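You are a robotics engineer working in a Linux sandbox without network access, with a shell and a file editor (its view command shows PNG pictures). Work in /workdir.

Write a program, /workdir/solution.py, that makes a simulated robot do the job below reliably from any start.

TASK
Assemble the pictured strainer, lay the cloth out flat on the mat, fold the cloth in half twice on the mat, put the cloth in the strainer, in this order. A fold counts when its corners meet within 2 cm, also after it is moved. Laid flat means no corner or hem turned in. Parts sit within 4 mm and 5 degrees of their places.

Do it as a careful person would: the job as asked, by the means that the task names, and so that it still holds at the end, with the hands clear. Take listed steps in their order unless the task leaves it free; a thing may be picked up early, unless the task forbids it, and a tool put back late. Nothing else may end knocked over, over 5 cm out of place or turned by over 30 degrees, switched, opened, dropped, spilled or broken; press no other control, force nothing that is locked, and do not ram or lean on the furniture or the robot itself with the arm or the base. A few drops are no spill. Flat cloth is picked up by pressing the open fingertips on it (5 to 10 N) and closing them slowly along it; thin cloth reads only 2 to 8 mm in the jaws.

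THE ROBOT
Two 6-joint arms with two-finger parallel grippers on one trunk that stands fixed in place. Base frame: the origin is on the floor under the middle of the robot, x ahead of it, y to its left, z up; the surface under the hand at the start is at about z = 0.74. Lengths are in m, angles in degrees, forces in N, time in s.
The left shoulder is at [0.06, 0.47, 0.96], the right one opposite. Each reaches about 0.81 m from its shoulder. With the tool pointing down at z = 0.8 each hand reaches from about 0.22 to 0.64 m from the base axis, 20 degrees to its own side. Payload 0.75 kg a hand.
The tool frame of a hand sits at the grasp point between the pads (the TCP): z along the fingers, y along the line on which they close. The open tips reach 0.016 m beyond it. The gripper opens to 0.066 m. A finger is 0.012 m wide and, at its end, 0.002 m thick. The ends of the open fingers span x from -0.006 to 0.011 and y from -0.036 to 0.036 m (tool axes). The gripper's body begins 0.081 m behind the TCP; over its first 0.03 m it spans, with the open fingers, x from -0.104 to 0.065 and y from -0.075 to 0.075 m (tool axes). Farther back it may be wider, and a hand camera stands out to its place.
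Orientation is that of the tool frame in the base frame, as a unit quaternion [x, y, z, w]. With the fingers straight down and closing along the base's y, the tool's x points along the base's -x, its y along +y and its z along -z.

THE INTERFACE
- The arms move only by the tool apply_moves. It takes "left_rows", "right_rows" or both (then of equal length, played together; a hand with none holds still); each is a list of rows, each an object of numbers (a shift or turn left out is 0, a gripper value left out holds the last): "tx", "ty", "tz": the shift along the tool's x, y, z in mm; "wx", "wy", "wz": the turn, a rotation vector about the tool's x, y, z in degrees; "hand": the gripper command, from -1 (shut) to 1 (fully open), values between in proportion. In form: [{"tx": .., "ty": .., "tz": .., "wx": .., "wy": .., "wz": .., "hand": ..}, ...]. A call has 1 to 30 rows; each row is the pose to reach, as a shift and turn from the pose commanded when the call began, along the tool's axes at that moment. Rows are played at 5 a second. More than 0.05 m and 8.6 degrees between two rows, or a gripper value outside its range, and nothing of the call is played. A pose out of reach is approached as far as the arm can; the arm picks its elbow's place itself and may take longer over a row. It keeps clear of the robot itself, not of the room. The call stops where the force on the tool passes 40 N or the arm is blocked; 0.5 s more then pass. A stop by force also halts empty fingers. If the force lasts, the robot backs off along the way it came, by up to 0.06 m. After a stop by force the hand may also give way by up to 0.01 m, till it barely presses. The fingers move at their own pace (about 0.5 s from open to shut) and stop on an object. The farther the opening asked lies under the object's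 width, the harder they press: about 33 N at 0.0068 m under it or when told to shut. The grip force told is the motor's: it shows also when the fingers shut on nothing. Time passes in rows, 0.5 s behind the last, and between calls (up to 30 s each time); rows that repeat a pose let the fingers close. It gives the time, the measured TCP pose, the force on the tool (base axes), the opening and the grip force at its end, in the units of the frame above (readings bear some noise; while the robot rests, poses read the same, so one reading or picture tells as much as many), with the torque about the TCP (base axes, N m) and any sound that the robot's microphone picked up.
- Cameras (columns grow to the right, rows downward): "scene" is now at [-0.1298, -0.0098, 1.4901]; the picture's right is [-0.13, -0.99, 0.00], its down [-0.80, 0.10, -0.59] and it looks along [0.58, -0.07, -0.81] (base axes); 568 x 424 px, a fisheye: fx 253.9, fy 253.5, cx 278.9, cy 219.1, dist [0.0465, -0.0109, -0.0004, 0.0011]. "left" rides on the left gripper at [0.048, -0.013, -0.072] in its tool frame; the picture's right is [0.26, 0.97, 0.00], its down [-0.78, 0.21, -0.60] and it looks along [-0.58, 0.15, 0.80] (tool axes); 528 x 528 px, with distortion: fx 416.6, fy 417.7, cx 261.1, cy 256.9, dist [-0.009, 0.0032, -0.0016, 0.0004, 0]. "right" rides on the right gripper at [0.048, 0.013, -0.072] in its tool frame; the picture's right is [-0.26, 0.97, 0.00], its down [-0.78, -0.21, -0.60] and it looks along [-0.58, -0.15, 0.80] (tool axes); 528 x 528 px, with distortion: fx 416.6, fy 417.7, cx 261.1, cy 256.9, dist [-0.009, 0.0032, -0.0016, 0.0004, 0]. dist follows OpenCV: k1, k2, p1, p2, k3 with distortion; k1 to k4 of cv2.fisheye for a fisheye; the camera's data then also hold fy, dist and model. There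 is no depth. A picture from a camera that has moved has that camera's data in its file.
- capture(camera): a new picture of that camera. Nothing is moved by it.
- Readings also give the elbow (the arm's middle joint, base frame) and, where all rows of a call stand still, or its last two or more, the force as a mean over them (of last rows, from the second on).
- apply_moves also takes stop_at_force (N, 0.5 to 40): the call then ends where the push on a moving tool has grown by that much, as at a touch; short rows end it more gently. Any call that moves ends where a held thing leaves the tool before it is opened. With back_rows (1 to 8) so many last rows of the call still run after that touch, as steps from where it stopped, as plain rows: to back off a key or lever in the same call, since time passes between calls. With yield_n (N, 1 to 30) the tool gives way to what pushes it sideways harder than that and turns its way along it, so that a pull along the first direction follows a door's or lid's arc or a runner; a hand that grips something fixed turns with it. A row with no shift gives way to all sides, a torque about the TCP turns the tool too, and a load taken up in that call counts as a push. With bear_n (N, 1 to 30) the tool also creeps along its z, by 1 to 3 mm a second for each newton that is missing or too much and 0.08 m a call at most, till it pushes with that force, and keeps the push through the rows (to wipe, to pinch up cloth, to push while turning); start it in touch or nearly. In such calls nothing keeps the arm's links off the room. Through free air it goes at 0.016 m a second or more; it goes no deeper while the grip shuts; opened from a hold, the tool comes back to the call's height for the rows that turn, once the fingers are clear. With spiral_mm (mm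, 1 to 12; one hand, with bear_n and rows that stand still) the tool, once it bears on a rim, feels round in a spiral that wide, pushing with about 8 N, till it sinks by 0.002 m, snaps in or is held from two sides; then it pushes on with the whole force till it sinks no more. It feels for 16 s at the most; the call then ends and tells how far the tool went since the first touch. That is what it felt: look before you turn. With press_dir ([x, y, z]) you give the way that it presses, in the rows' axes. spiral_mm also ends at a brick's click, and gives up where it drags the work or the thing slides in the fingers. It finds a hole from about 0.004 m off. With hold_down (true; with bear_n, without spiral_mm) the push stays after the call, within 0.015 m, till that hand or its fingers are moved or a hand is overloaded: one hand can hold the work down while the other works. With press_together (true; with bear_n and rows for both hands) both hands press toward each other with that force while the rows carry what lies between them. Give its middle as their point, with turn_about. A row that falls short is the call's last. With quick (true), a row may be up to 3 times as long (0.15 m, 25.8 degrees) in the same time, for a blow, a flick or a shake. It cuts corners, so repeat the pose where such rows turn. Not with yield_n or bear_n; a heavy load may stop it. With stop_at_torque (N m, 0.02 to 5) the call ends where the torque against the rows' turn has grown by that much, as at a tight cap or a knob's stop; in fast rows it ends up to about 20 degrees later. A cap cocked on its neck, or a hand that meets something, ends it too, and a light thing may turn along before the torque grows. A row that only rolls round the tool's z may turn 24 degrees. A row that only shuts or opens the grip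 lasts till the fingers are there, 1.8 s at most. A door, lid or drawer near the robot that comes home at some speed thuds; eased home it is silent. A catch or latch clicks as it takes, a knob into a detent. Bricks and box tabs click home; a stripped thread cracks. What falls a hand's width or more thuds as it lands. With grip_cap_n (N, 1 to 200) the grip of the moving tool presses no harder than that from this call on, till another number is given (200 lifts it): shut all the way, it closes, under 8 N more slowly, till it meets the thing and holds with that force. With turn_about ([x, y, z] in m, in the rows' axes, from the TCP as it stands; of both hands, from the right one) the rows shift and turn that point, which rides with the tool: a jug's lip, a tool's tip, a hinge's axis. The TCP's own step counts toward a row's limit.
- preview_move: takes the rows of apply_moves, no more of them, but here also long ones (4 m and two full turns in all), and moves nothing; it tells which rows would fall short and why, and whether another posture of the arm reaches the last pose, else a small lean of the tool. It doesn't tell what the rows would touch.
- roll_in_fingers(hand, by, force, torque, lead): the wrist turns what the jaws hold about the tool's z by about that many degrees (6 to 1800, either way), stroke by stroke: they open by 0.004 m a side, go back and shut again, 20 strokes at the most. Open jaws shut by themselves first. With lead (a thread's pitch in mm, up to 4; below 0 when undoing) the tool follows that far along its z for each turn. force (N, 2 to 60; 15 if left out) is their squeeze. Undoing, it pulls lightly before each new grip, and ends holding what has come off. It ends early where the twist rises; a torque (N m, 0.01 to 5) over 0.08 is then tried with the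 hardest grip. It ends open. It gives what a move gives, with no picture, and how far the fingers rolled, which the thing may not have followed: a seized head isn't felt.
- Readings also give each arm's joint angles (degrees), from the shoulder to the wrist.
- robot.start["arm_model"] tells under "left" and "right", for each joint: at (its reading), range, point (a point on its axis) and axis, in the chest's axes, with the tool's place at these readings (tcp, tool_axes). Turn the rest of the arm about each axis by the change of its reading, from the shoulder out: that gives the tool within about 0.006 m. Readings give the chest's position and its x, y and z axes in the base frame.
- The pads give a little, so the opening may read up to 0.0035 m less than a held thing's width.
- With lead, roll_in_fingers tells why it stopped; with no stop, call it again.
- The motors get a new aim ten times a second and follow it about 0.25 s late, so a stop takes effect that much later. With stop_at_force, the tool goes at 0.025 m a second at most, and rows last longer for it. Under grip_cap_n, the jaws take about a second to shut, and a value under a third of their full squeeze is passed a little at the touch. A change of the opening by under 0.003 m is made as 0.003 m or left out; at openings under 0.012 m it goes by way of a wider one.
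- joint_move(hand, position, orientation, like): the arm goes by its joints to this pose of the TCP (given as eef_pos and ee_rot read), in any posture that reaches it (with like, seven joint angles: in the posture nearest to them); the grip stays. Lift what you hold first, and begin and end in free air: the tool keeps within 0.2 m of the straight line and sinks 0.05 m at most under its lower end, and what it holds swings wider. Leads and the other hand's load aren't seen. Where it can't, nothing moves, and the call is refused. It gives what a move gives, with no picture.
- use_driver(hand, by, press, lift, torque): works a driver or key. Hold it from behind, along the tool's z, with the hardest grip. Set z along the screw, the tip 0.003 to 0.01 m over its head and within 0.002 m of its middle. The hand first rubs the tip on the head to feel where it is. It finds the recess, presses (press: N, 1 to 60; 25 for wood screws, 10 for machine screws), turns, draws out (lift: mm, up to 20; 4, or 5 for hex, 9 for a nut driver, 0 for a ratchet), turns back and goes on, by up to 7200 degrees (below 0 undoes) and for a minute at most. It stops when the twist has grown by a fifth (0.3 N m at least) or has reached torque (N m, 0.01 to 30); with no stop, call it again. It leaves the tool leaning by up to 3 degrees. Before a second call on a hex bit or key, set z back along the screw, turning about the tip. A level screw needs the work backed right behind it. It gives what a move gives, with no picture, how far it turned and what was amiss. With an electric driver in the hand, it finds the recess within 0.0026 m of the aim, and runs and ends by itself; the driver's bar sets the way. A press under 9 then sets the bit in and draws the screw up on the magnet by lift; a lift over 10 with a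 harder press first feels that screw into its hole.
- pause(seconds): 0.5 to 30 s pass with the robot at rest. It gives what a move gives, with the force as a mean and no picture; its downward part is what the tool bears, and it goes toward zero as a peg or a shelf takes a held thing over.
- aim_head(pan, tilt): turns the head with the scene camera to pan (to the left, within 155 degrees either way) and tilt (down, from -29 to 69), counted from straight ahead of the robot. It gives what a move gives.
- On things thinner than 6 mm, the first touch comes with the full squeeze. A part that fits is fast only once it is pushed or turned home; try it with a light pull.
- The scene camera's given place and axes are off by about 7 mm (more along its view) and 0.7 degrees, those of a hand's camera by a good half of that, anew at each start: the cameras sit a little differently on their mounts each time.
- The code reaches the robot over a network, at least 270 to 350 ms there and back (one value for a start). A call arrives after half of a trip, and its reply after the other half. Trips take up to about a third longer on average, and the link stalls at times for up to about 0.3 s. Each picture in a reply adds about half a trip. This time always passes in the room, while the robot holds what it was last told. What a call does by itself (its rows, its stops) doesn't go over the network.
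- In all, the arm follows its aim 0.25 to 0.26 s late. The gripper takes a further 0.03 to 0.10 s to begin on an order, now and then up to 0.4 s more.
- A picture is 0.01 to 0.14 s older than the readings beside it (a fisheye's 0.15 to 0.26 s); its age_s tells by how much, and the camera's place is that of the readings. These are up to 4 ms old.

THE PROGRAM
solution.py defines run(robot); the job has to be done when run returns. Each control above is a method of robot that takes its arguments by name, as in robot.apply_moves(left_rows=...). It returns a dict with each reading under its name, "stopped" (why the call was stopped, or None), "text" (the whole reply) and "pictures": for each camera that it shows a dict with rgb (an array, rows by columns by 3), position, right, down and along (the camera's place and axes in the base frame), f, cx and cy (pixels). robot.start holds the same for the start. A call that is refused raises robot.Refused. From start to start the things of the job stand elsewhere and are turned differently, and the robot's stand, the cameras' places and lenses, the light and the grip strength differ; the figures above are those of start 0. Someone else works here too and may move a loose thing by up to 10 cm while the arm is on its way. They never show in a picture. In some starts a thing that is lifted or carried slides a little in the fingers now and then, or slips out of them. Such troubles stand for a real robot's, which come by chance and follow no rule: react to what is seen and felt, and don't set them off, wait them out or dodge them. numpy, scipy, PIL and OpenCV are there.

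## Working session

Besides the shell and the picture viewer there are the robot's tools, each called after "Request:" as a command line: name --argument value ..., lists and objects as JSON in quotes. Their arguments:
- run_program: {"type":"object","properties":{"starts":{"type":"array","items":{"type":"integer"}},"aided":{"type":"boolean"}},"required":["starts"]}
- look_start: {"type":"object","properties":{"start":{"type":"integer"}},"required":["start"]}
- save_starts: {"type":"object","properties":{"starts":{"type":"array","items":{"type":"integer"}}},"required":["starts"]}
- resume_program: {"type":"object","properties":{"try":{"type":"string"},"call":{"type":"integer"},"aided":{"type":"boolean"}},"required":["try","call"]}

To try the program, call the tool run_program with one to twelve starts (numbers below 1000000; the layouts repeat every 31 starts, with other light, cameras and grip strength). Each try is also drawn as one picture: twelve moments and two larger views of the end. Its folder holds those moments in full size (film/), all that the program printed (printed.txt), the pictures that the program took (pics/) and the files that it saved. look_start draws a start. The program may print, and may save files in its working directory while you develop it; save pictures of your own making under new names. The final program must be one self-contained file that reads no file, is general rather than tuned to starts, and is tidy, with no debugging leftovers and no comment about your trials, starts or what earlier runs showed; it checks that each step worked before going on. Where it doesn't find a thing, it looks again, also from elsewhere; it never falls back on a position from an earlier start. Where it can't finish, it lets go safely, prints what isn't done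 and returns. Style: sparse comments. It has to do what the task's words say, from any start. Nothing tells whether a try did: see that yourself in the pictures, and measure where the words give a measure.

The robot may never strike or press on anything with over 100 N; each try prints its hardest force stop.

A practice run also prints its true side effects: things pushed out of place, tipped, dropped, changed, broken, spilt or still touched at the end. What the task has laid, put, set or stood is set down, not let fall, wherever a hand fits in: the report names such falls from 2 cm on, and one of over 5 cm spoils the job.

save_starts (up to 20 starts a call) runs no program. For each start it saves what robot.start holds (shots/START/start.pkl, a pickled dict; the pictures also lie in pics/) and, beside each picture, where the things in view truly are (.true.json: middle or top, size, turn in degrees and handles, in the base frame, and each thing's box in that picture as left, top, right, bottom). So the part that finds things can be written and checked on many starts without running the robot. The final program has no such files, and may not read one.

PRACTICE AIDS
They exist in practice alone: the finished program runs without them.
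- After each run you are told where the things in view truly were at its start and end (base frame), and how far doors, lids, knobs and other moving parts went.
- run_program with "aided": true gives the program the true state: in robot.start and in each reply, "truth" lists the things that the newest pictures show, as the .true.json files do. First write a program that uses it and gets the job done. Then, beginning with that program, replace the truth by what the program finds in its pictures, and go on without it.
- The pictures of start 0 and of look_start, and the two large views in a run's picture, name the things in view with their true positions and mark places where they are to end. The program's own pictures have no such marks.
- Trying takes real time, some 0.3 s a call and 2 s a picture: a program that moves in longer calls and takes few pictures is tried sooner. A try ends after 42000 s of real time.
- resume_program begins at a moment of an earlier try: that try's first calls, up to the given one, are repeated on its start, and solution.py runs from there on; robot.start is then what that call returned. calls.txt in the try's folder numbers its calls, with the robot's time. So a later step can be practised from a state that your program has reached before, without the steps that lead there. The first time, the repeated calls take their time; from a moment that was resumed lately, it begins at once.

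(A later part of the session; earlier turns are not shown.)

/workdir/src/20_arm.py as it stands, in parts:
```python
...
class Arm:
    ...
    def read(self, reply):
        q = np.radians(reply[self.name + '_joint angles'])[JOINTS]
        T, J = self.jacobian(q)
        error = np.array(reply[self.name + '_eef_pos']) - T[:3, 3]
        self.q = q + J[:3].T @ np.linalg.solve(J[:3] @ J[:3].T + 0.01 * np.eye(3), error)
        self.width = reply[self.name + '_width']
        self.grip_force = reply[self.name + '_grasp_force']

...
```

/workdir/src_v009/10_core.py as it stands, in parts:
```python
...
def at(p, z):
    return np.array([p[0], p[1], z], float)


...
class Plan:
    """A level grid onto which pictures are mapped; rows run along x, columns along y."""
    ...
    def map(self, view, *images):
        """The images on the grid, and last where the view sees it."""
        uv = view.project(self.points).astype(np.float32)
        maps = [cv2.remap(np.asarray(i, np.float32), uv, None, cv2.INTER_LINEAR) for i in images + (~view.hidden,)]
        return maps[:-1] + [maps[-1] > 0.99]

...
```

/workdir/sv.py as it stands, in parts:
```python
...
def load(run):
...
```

View /workdir/v/a.png

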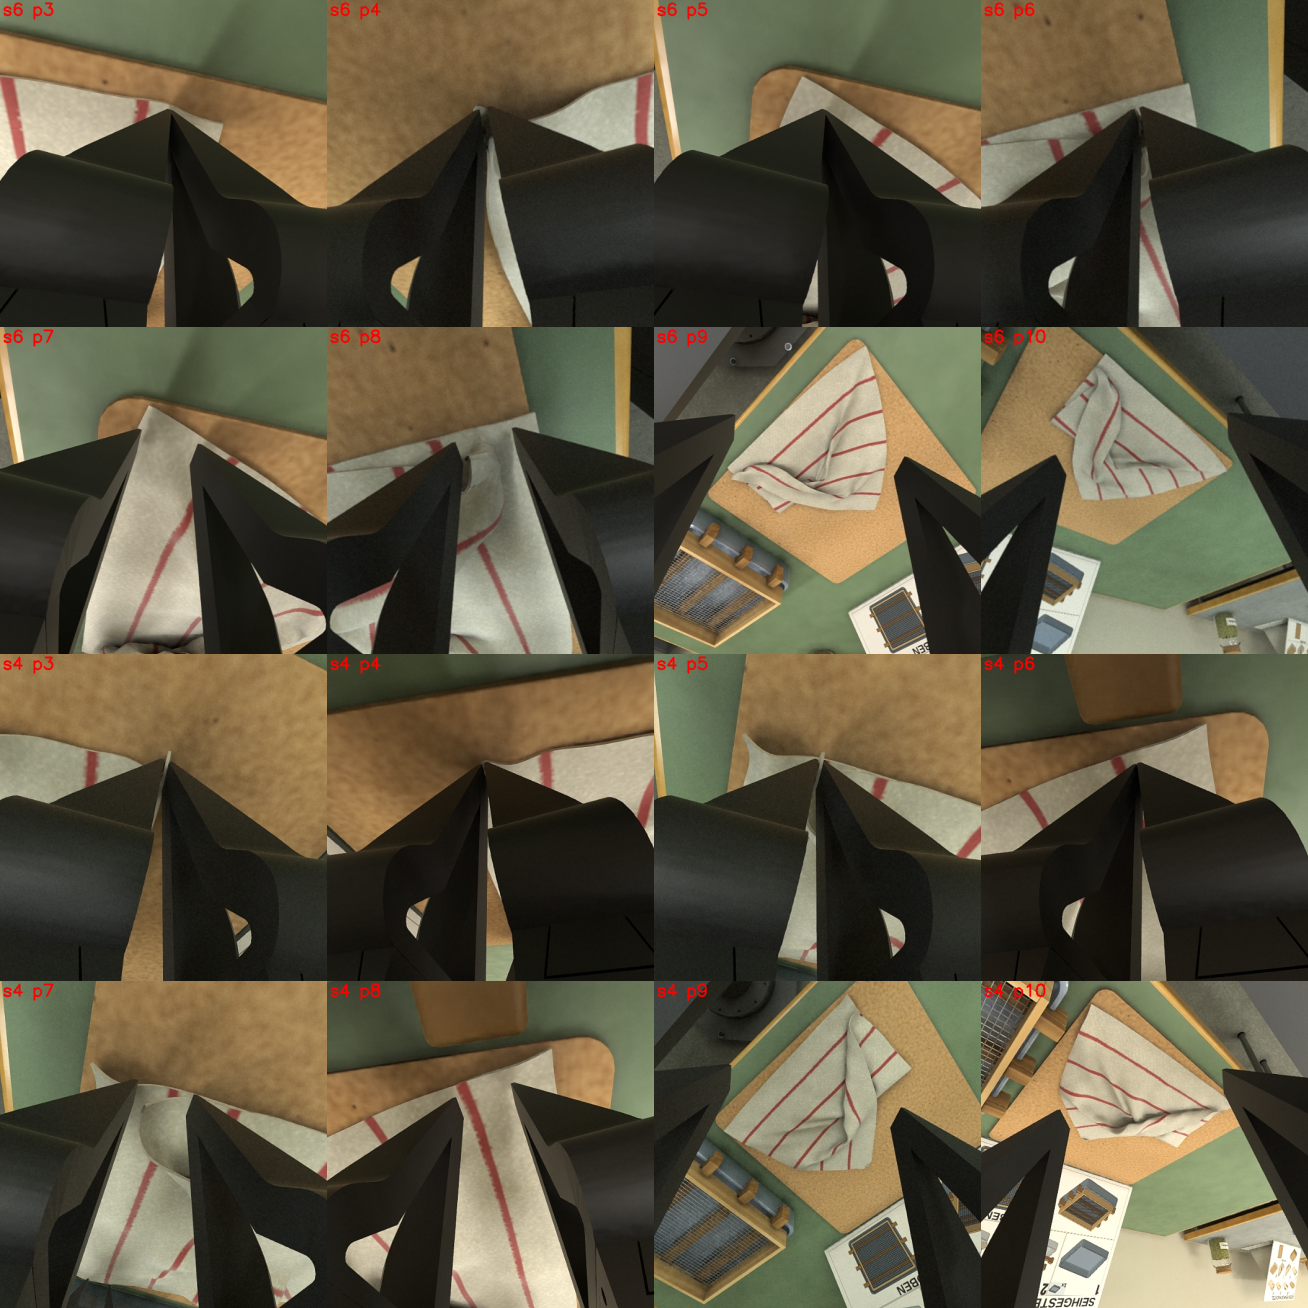

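```bash
cd /workdir; ls -la --time-style=full-iso runs/015_start6 runs/016_start4 | grep -E "film.png|dbg|calls|solution|printed"; python3 - <<'E'
import pickle,numpy as np
rows=[]
for r in ('015_start6','016_start4'):
    for g,T,q,t in pickle.load(open(f'/workdir/runs/{r}/previews.pkl','rb')):
        last = 'other arm' in t and ('5 (' in t)
        rows.append((g,'other arm' in t, 'row 5: the arm would meet the other' in t, 'body' in t,'every' in t))
rows=np.array(rows,float)
for a in np.arange(-0.015,0.045,0.005):
    k=(rows[:,0]>=a-1e-9)&(rows[:,0]<a+0.005-1e-9); print(round(a,3),k.sum(),rows[k,1:].sum(0))
E
python3 -c "import mujoco; print(mujoco.__version__)"; python3 - <<'E'
import json,glob
print(open('/workdir/shots/0/pics/'+[f for f in __import__('os').listdir('/workdir/shots/0/pics') if 'true' in f and 'scene' in f][0]).read()[:1500])
E
```

```text
-rw-r--r--  1 agent agent    9817 1970-01-01 00:00:00.000000000 +0000 calls.txt
-rw-r--r--  1 agent agent    1690 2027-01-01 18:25:39.143138254 +0000 dbg.txt
-rw-r--r--  1 agent agent  749747 1970-01-01 00:00:00.000000000 +0000 film.png
-rw-r--r--  1 agent agent       0 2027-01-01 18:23:04.373321204 +0000 printed.txt
-rw-r--r--  1 agent agent  105194 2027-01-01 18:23:04.084731417 +0000 solution.py
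-rw-r--r--  1 agent agent    9676 1970-01-01 00:00:00.000000000 +0000 calls.txt
-rw-r--r--  1 agent agent    1711 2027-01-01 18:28:21.249581131 +0000 dbg.txt
-rw-r--r--  1 agent agent  732092 1970-01-01 00:00:00.000000000 +0000 film.png
-rw-r--r--  1 agent agent       0 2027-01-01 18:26:07.001389410 +0000 printed.txt
-rw-r--r--  1 agent agent  105194 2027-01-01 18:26:06.720873249 +0000 solution.py
-0.015 0 [0. 0. 0. 0.]
-0.01 0 [0. 0. 0. 0.]
-0.005 0 [0. 0. 0. 0.]
0.0 187 [79. 55.  0. 92.]
0.005 12 [1. 1. 0. 8.]
0.01 9 [0. 0. 0. 7.]
0.015 8 [0. 0. 0. 6.]
0.02 8 [0. 0. 0. 3.]
0.025 5 [0. 0. 0. 5.]
0.03 6 [0. 0. 0. 6.]
0.035 4 [0. 0. 0. 3.]
0.04 1 [0. 0. 0. 1.]
3.10.0
{"time_s": 0.0, "things": [{"name": "bearer rail", "centre": [0.568, -0.399, 0.757], "size": [0.272, 0.016, 0.034], "yaw": -91.0, "tilt": 0, "foot_top_z": [0.74, 0.774], "box": [318, 171, 381, 186]}, {"name": "bearer rail", "centre": [0.756, -0.447, 0.757], "size": [0.272, 0.016, 0.034], "yaw": -93.0, "tilt": 0, "foot_top_z": [0.74, 0.774], "box": [358, 146, 376, 155]}, {"name": "bearer rail", "centre": [0.659, -0.173, 0.757], "size": [0.272, 0.016, 0.034], "yaw": -86.0, "tilt": 0, "foot_top_z": [0.74, 0.774], "box": [262, 160, 325, 175]}, {"name": "strainer", "centre": [0.387, 0.274, 0.758], "size": [0.216, 0.216, 0.036], "yaw": -86.0, "tilt": 0, "foot_top_z": [0.74, 0.776], "box": [150, 198, 213, 263]}, {"name": "cloth", "centre": [0.605, 0.208, 0.757], "corners": [[0.541, 0.286, 0.743], [0.604, 0.084, 0.748], [0.667, 0.108, 0.748], [0.647, 0.301, 0.741]], "top_z": 0.786, "own_corners": [[0.647, 0.301, 0.741], [0.632, 0.202, 0.741], [0.604, 0.084, 0.748], [0.618, 0.283, 0.747]], "lies_open": 0.27, "box": [183, 170, 230, 200]}, {"name": "mat", "top": [0.453, -0.05, 0.744], "size": [0.35, 0.35], "yaw": 90.0},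 {"name": "strain sieve", "top": [0.387, 0.274, 0.751], "size": [0.202, 0.202], "yaw": -86.0}, {"name": "stoneware dish", "centre": [0.398, -0.375, 0.765], "size": [0.24, 0.24, 0.05], "yaw": -90.0, "tilt": 0, "foot_top_z": [0.74, 0.79], "box": [320, 180, 397, 243]}]}
```

```bash
cd /workdir && python3 - <<'E'
import cv2,glob,numpy as np
def get(r,k):
    f=sorted(glob.glob(f'runs/{r}/pics/*.png'))[k-1]; return cv2.imread(f)
print([f.split('/')[-1] for f in sorted(glob.glob('runs/016_start4/pics/*.png'))])
a=get('016_start4',1); b=get('015_start6',1); c=get('016_start4',7); d=get('016_start4',9)
ims=[cv2.resize(a[20:380,100:460],None,fx=2,fy=2,interpolation=cv2.INTER_CUBIC),cv2.resize(b[20:380,100:460],None,fx=2,fy=2,interpolation=cv2.INTER_CUBIC),
cv2.resize(c[80:320,120:360],None,fx=3,fy=3,interpolation=cv2.INTER_CUBIC),cv2.resize(d[30:300,140:410],(720,720),interpolation=cv2.INTER_CUBIC)]
cv2.imwrite('v/a.png',np.vstack([np.hstack(ims[:2]),np.hstack(ims[2:])]))
E
```

```text
['314_scene.png', '319_left.png', '320_right.png', '329_left.png', '330_right.png', '333_left.png', '334_right.png', '336_left.png', '337_right.png', '341_left.png', '342_right.png']
```

View /workdir/v/a.png

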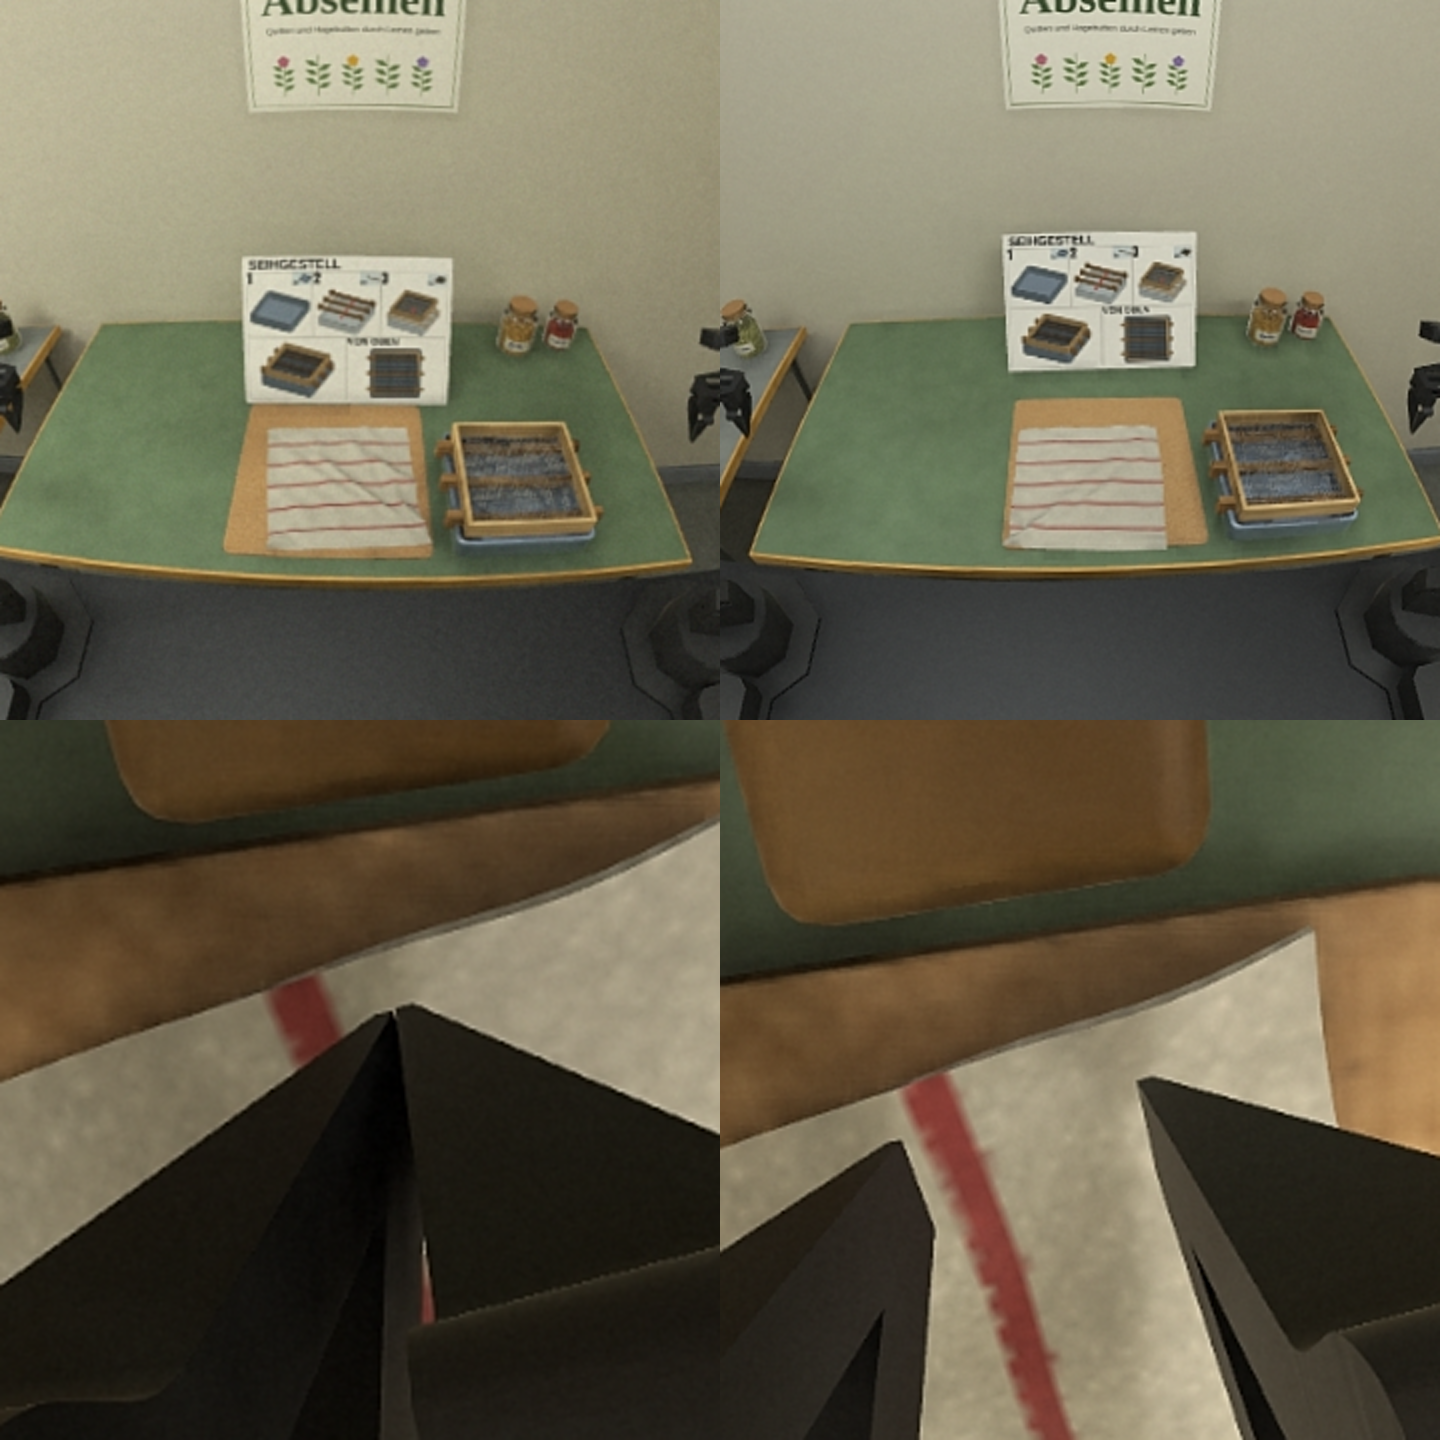

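```bash
cd /workdir && sed -n 1,189p exp/e3.py; cat sv.py
```

```text
def stretch(h, centre, widths):
    rig = h.rig
    for d in widths:
        if not h.carry({arm: [centre + [0, arm.side * d / 2, 0]] for arm in rig.arms}):
            return None
        got = tips(rig.left.tool())[1] - tips(rig.right.tool())[1]
        dbg('stretch', round(d * 1000), 'lag', round((d - got) * 1000, 1), last_force(rig.left), last_force(rig.right), rig.left.width, rig.right.width)
        if d - got > 0.011:
            break
    return got


def cloth_test(robot, rig, mat, sieve):
    s = which(robot)
    h = Handling(rig, mat, sieve)
    L, R, my = rig.left, rig.right, mat[1, 3]
    straddle_a, p_off, corner_style, fold_style = s % 2 == 0, (0.04, 0.065)[s // 2 % 2], s % 3, s // 6 % 2
    dbg('VARIANT', s, straddle_a, p_off, corner_style, fold_style)
    rig.park(); rig.look()
    c = show('start', mat)
    centre = at(np.array(truth('cloth')[0]['centre']), MAT_TOP)
    views = rig.look_at(L, centre, L.bearing(centre), -15, 0.36, -0.25) + rig.look_at(L, centre, L.bearing(centre) - 70, -15, 0.36, -0.25)
    sight = Sight(views, centre, 0.22)
    inward = sight.inward(c[0])
    if straddle_a:
        _, T, h.yaw[L] = h.plan_pinch(L, c[0] + inward * 0.015, heading(inward) + 90, 0.042, 45)
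        h.pinch({L: T}, 0.042)
    else:
        _, T, h.yaw[L] = h.plan_pinch(L, c[0] + inward * 0.016, heading(inward) + 45, 0.03, 45)
        h.pinch({L: T}, 0.03)
    rig.look(L)
    p = tips(T)
    yaw0 = h.yaw[L]
    h.carry({L: [at(p - [0.03, 0, 0], 0.86), [0.5, p[1] - 0.03, 1.1]]})
    h.yaw[L] = L.bearing([0.4, my + 0.1]) + (0, 40, -40)[s // 4]
    h.carry({L: [[0.42, my - 0.04 if my > 0.02 else my, 1.135]]})
    rig.rest(1); rig.look(); show('hung', mat)
    y0 = tips(L.tool(L.goal))[1]
    h.carry({L: [[0.42, y0 + 0.02, 1.09], [0.42, y0 + 0.36, 0.765]]}, 0.02)
    rig.look(); c = show('kite', mat)
    sight = h.look(np.array([0.42, y0 + 0.08, MAT_TOP]), [R])
    out = sight.outline
    k = int(np.argmax(norm(out[:, :2] - tips(L.tool())[:2])))
    tip = out[k]
    options = []
    for way in (1, -1):
        walk = out[(k + way * np.arange(150)) % len(out)]
        options.append(walk[np.argmax(norm(walk - tip) > p_off)])
    P = min(options, key=lambda q: q[0])
    inward = sight.inward(P, 0.02)
    dbg('tip', tip, 'P', P, heading(inward))
    _, T, h.yaw[R] = h.plan_pinch(R, P + inward * 0.009, heading(inward), 0.032, 30)
    h.pinch({R: T}, 0.032)
    rig.look(R)
    yc = my + 0.05
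    d0 = norm((tips(L.tool()) - tips(R.tool()))[:2])
    h.carry({arm: [at(tips(arm.tool(arm.goal)) - [0, arm.side * 0.02, 0], 0.83)] for arm in rig.arms})
    h.yaw[L], h.yaw[R] = np.clip(h.yaw[L], -80, 60), np.clip(h.yaw[R], -60, 80)
    h.carry({arm: [[0.34, yc + arm.side * (d0 - 0.04) / 2, 0.99]] for arm in rig.arms})
    d = stretch(h, np.array([0.34, yc, 0.99]), d0 + np.arange(-0.025, 0.07, 0.012))
    rig.look(); show('stretched', mat)
    if d:
        d -= 0.006
        h.carry({arm: [[0.32, yc + arm.side * d / 2, 0.95], [0.53, yc + arm.side * d / 2, 0.758]] for arm in rig.arms}, 0.02)
    h.release(rig.arms)

    def corner_grip(arm, corner, along, inward_normal, style):
        """along: unit vector along the held edge toward the other corner."""
        diag = unit(along + inward_normal)
        if style == 0:
            return h.plan_pinch(arm, corner + along * 0.012 + inward_normal * 0.010, heading(inward_normal), 0.034, 45)
        if style == 1:
            return h.plan_pinch(arm, corner + diag * 0.014, heading(diag) + 90, 0.034, 15)
        return h.plan_pinch(arm, corner + along * 0.012 + inward_normal * 0.018, heading(inward_normal), 0.034, 45)

    for attempt in range(3):
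        sight = h.look(np.array([0.43, my, MAT_TOP]), rig.arms)
        rig.park(); rig.look(); c = show(f'laid {attempt}', mat)
        sides = norm(c - np.roll(c, -1, 0))
        if sides.min() > 0.245 and min(norm(c[:2] - c[2:])) > 0.35 and truth('cloth')[0]['lies_open'] > 0.9:
            break
        best = np.inf,
        for i in range(4):
            a, b = c[i], c[(i + 1) % 4]
            if a[1] < b[1]:
                a, b = b, a
            along = unit(at(b - a, 0)); n = np.cross(UP, along)
            n *= np.sign(n @ (sight.points.mean(0) - a))
            hid = sum(norm(sight.outline[:, :2] - q[:2]).min() for q in (a, b))
            crowd = sum(max(0, 0.06 - np.sort(norm(c - q))[1]) for q in (a, b))
            ga, gb = corner_grip(L, a, along, n, corner_style), corner_grip(R, b, -along, n, corner_style)
            cost = 100 * hid + 50 * crowd + 60 * max(0, 0.255 - sides[i]) + 0.2 * (ga[0] + gb[0]) + 0.5 * (n[0] < 0)
            dbg('pair', i, cost, hid, crowd, sides[i])
            if cost < best[0]:
                best = cost, ga, gb, along
        if len(best) == 1:
            return
        _, ga, gb, along = best
        h.pinch({L: ga[1], R: gb[1]}, 0.034)
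        turn_by = wrap(-90 - heading(along))
        h.yaw[L], h.yaw[R] = ga[2], gb[2]
        mid = (tips(ga[1]) + tips(gb[1])) / 2
        h.carry({arm: [at(tips(arm.tool(arm.goal)) * 0.9 + mid * 0.1, 0.84)] for arm in rig.arms})
        for arm in rig.arms:
            h.yaw[arm] = np.clip(wrap(h.yaw[arm] + turn_by - arm.bearing(mid)), -150, 150) + arm.bearing(mid)
        yc = my + np.clip(-my, -0.035, 0.035)
        h.carry({arm: [[0.46, yc + arm.side * 0.1, 1.02]] for arm in rig.arms})
        d = stretch(h, np.array([0.52, yc, 1.02]), np.arange(0.205, 0.27, 0.01))
        rig.look(); show('curtain', mat)
        if d:
            d -= 0.004
            h.carry({arm: [[0.55, yc + arm.side * d / 2, 1.0], [0.52, yc + arm.side * d / 2, 0.96], [0.325, yc + arm.side * d / 2, 0.765], [0.30, yc + arm.side * d / 2, 0.752]] for arm in rig.arms}, 0.02)
        rig.look(); show('down', mat)
        h.release(rig.arms, np.array([-0.01, 0, 0]))
    else:
        return

    # fold 1, toward the robot
    order = np.argsort(c[:, 0])
    near, far = (sorted(c[k], key=lambda q: -q[1]) for k in (order[:2], order[2:]))
    grips, routes = {}, {}
    for arm, i in ((L, 0), (R, 1)):
        along, n = unit(at(far[1 - i] - far[i], 0)), unit(at(near[i] - far[i], 0))
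        cost, grips[arm], h.yaw[arm] = corner_grip(arm, far[i], along, n, corner_style)
        dbg('fold grip', cost, grips[arm][:3, 2], h.yaw[arm])
        a = tips(grips[arm])
        inset = (a - far[i]) @ n
        b = at(a + (near[i] - far[i]) - n * 2 * inset, MAT_TOP + 0.008)
        routes[arm] = [a + (b - a) * (1 - np.cos(t)) / 2 + UP * (0.085, 0.06)[fold_style] * np.sin(t) + along * 0.004 * np.sin(t) for t in np.radians(np.arange(20, 181, 20))]
    h.pinch(grips, 0.034)
    h.carry({arm: r[:5] for arm, r in routes.items()}, 0.02); rig.look(); show('mid fold', mat)
    h.carry({arm: r[5:] for arm, r in routes.items()}, 0.02); show('end fold', mat)
    h.release(rig.arms, np.array([-0.012, 0, 0]))
    show('released', mat)
    sight = h.look(np.array([0.38, my, MAT_TOP]), rig.arms)
    rig.park(); rig.look(); c = show('folded once', mat)

    # fold 2
    centre, size, angle = sight.plan.box(sight.mask)
    dbg('box', centre, size, angle)
    long = toward(angle + (0 if size[0] > size[1] else 90))
    long *= np.sign(long[1])
    arm = L if centre[1] > -0.01 else R
    n = -long * arm.side
    end = centre - n * size.max() / 2
    inset = (0.010, 0.018)[s % 2]
    _, T, h.yaw[arm] = h.plan_pinch(arm, end + n * inset, heading(n), 0.04, 0)
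    h.pinch({arm: T}, 0.04, (6, 9)[s // 2 % 2])
    a = tips(T); b = at(a + n * (size.max() - 2 * inset), MAT_TOP + 0.012)
    route = [a + (b - a) * (1 - np.cos(t)) / 2 + UP * (0.085, 0.06)[fold_style] * np.sin(t) for t in np.radians(np.arange(20, 181, 20))]
    h.carry({arm: route[:5]}, 0.02)
    rig.look_at(rig.other(arm), at(centre, 0.77), rig.other(arm).bearing(centre), 15, 0.36, 0); show('mid fold 2', mat)
    rig.park(rig.other(arm))
    h.carry({arm: route[5:]}, 0.02); show('end fold 2', mat)
    h.release([arm], n * 0.012)
    sight = h.look(centre + n * 0.06, rig.arms)
    rig.park(); rig.look(); c = show('folded twice', mat)

    # into the sieve
    corner = c.mean(0)
    out = sight.outline
    diag = unit(at(sight.points.mean(0) - corner, 0))
    corner = out[np.argmin(out @ diag)]
    _, T, h.yaw[R] = h.plan_pinch(R, corner + diag * 0.024, heading(diag) + 90, 0.06, 15)
    h.pinch({R: T}, 0.06)
    a = tips(T)
    h.carry({R: [at(a + diag * 0.06, 0.83), at(a + diag * 0.08, 1.0)]}, 0.02)
    rig.look(); show('lifted', mat)
    mesh = sieve[:3, 3] + UP * MESH_HEIGHT
    h.carry({R: [at(mesh + diag * 0.07, 1.0), at(mesh + diag * 0.07, mesh[2] + 0.16), at(mesh - diag * 0.07, mesh[2] + 0.012)]}, 0.02)
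    h.release([R], opening=0.035)
    rig.look_at(R, mesh, 0, -18, 0.3, -0.25)
    rig.park(); rig.look(); show('in sieve', mat)


def run(robot):
    rig = Rig(robot)
    mat = calibrate(rig)
    try:
        sieve = assemble(rig, mat)
    except Failed as e:
        dbg('FAILED', e, traceback.format_exc()); print('FAILED', e)
        return
    try:
        cloth_test(robot, rig, mat, sieve)
    except Exception as e:
        dbg('FAILED', e, traceback.format_exc()); print('FAILED', e)
"""Offline access to the Sights of a run: sights(run) -> list of (pic index, views, centre, true corners)"""
import replay,pickle,numpy as np,cv2,sys,os
from pv import pics
m=replay.module()
def load(run):
    start,calls,notes=pickle.load(open(f'/workdir/runs/{run}/log.pkl','rb'))
    P=pics(run); metas=[(c,p) for call in calls if not isinstance(call[2],str) for c,p in call[2]['pictures'].items()]
    N={k['index']:k for t,n,k in notes if t=='view'}
    def raw(i):
        p=dict(metas[i-1][1]); p['rgb']=cv2.imread(P[i-1])[...,::-1].copy(); return p
    cache=f'/workdir/runs/{run}/cal.pkl'
    for t,n,k in notes:
        if t=='cal': pickle.dump((k['mat'],k['cams'],k['true_mat']),open(cache,'wb'))
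    if not os.path.exists(cache):
        dbg=m.dbg; m.dbg=lambda *a:None; m.DBG['pics']=0
        rec=m.Recorder(replay.Fake('/workdir/runs/'+run)); rig=m.Rig(rec); mat=m.calibrate(rig); m.dbg=dbg
        pickle.dump((mat,{a.name:(a.balance,a.fingers) for a in rig.arms}|{'scene':(rig.scene_balance,None)},np.array(m.truth('mat')[0]['top']) if m.truth('mat') else None),open(cache,'wb'))
    mat,cams,true_mat=pickle.load(open(cache,'rb'))
    def get(i):
        v=m.View(raw(i),*cams[metas[i-1][0]]); v.T=N[i]['T']; v.index=i; v.name=metas[i-1][0]; return v
    out=[]
    for t,n,k in notes:
        if t=='sight':
            c=m.apply(mat,np.array(k['cloth'][0]['own_corners'])-true_mat) if k['cloth'] else None
            out.append((k['views'][-1] if k['views'] else 0,k['views'],k['centre'],c))
    return mat,get,out
def mosaic(views,plan):
    best=np.zeros(plan.shape); im=np.zeros(plan.shape+(3,),np.float32)
    for v in views:
        rgb,dark,seen=plan.map(v,v.rgb,v.dark); q=seen*(dark<0.5)*(v.eye[2]-plan.z)/m.norm(plan.points-v.eye)**2
        if not best.any(): q=q*10
        im[q>best]=rgb[q>best]; best=np.maximum(best,q)
    return np.ascontiguousarray(np.uint8(np.clip(im,0,255))[...,::-1])
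def draw(views,centre,c,label,half=0.22,extra=None):
    plan=m.Plan(m.at(centre,m.MAT_TOP),half,half,0.001); im=mosaic(views,plan)
    pt=lambda p:tuple(int(x) for x in np.round(plan.cell(p))[::-1])
    if extra: extra(im,pt)
    im=np.ascontiguousarray(im[::-1,::-1]); pt2=lambda p:tuple(plan.shape[0]-1-x for x in pt(p))
    if c is not None:
        for k,p in enumerate(c): cv2.circle(im,pt2(p),3,(255,0,0),-1); cv2.putText(im,str(k),tuple(np.add(pt2(p),4)),0,0.5,(255,0,0),2)
    cv2.putText(im,label,(4,20),0,0.7,(0,0,255),2); return im
if __name__=='__main__':
    from mont import mont
    ims=[]
    for spec in sys.argv[3:]:
        run,idx=spec.split(':'); mat,get,S=load(run)
        for k in (range(len(S)) if idx=='*' else map(int,idx.split(','))):
            if k<len(S):
                i,vs,centre,c=S[k]; ims.append(draw([get(j) for j in vs],centre if c is None else (c.max(0)+c.min(0))/2,c,f'{run[4:].replace("start","s")} #{k} p{i}'))
    mont(ims,'/workdir/v/a.png',int(sys.argv[1]),float(sys.argv[2]))
```

```bash
cd /workdir && python3 - <<'E'
import sv,cv2,numpy as np
m=sv.m
rows=[]
for st in (1,2,3,7,8,9):
    mat,get,S=sv.load(f'009_start{st}')
    ims=[]
    for k in range(4):
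        if k>=len(S): ims.append(np.zeros((330,330,3),np.uint8)); continue
        views=[get(j) for j in S[k][1]]
        c=S[k][2]
        plan=m.Plan(m.at(c,m.MAT_TOP),0.27,0.27,0.54/329)
        rgb,seen=plan.map(views[0],views[0].rgb)
        im=np.ascontiguousarray(np.uint8(np.clip(rgb*seen[...,None],0,255))[::-1,::-1,::-1])
        cv2.putText(im,f's{st} k{k}',(3,14),0,0.5,(0,0,255),1)
        ims.append(im[:330,:330])
    rows.append(np.vstack(ims))
cv2.imwrite('v/a.png',np.hstack(rows))
E
```

```text
(no output)
```

```bash
cd /workdir && python3 sv.py 7 0.52 009_start1:0,1,2,3 009_start2:0,1,2,3 009_start3:0,1,2,3 009_start7:0,1,2,3 009_start8:0,1,2,3 009_start9:0,1,2,3  009_start4:0,1,2,3 009_start6:0,1,2 009_start11:0,1,2,3
```

```text
(no output)
```

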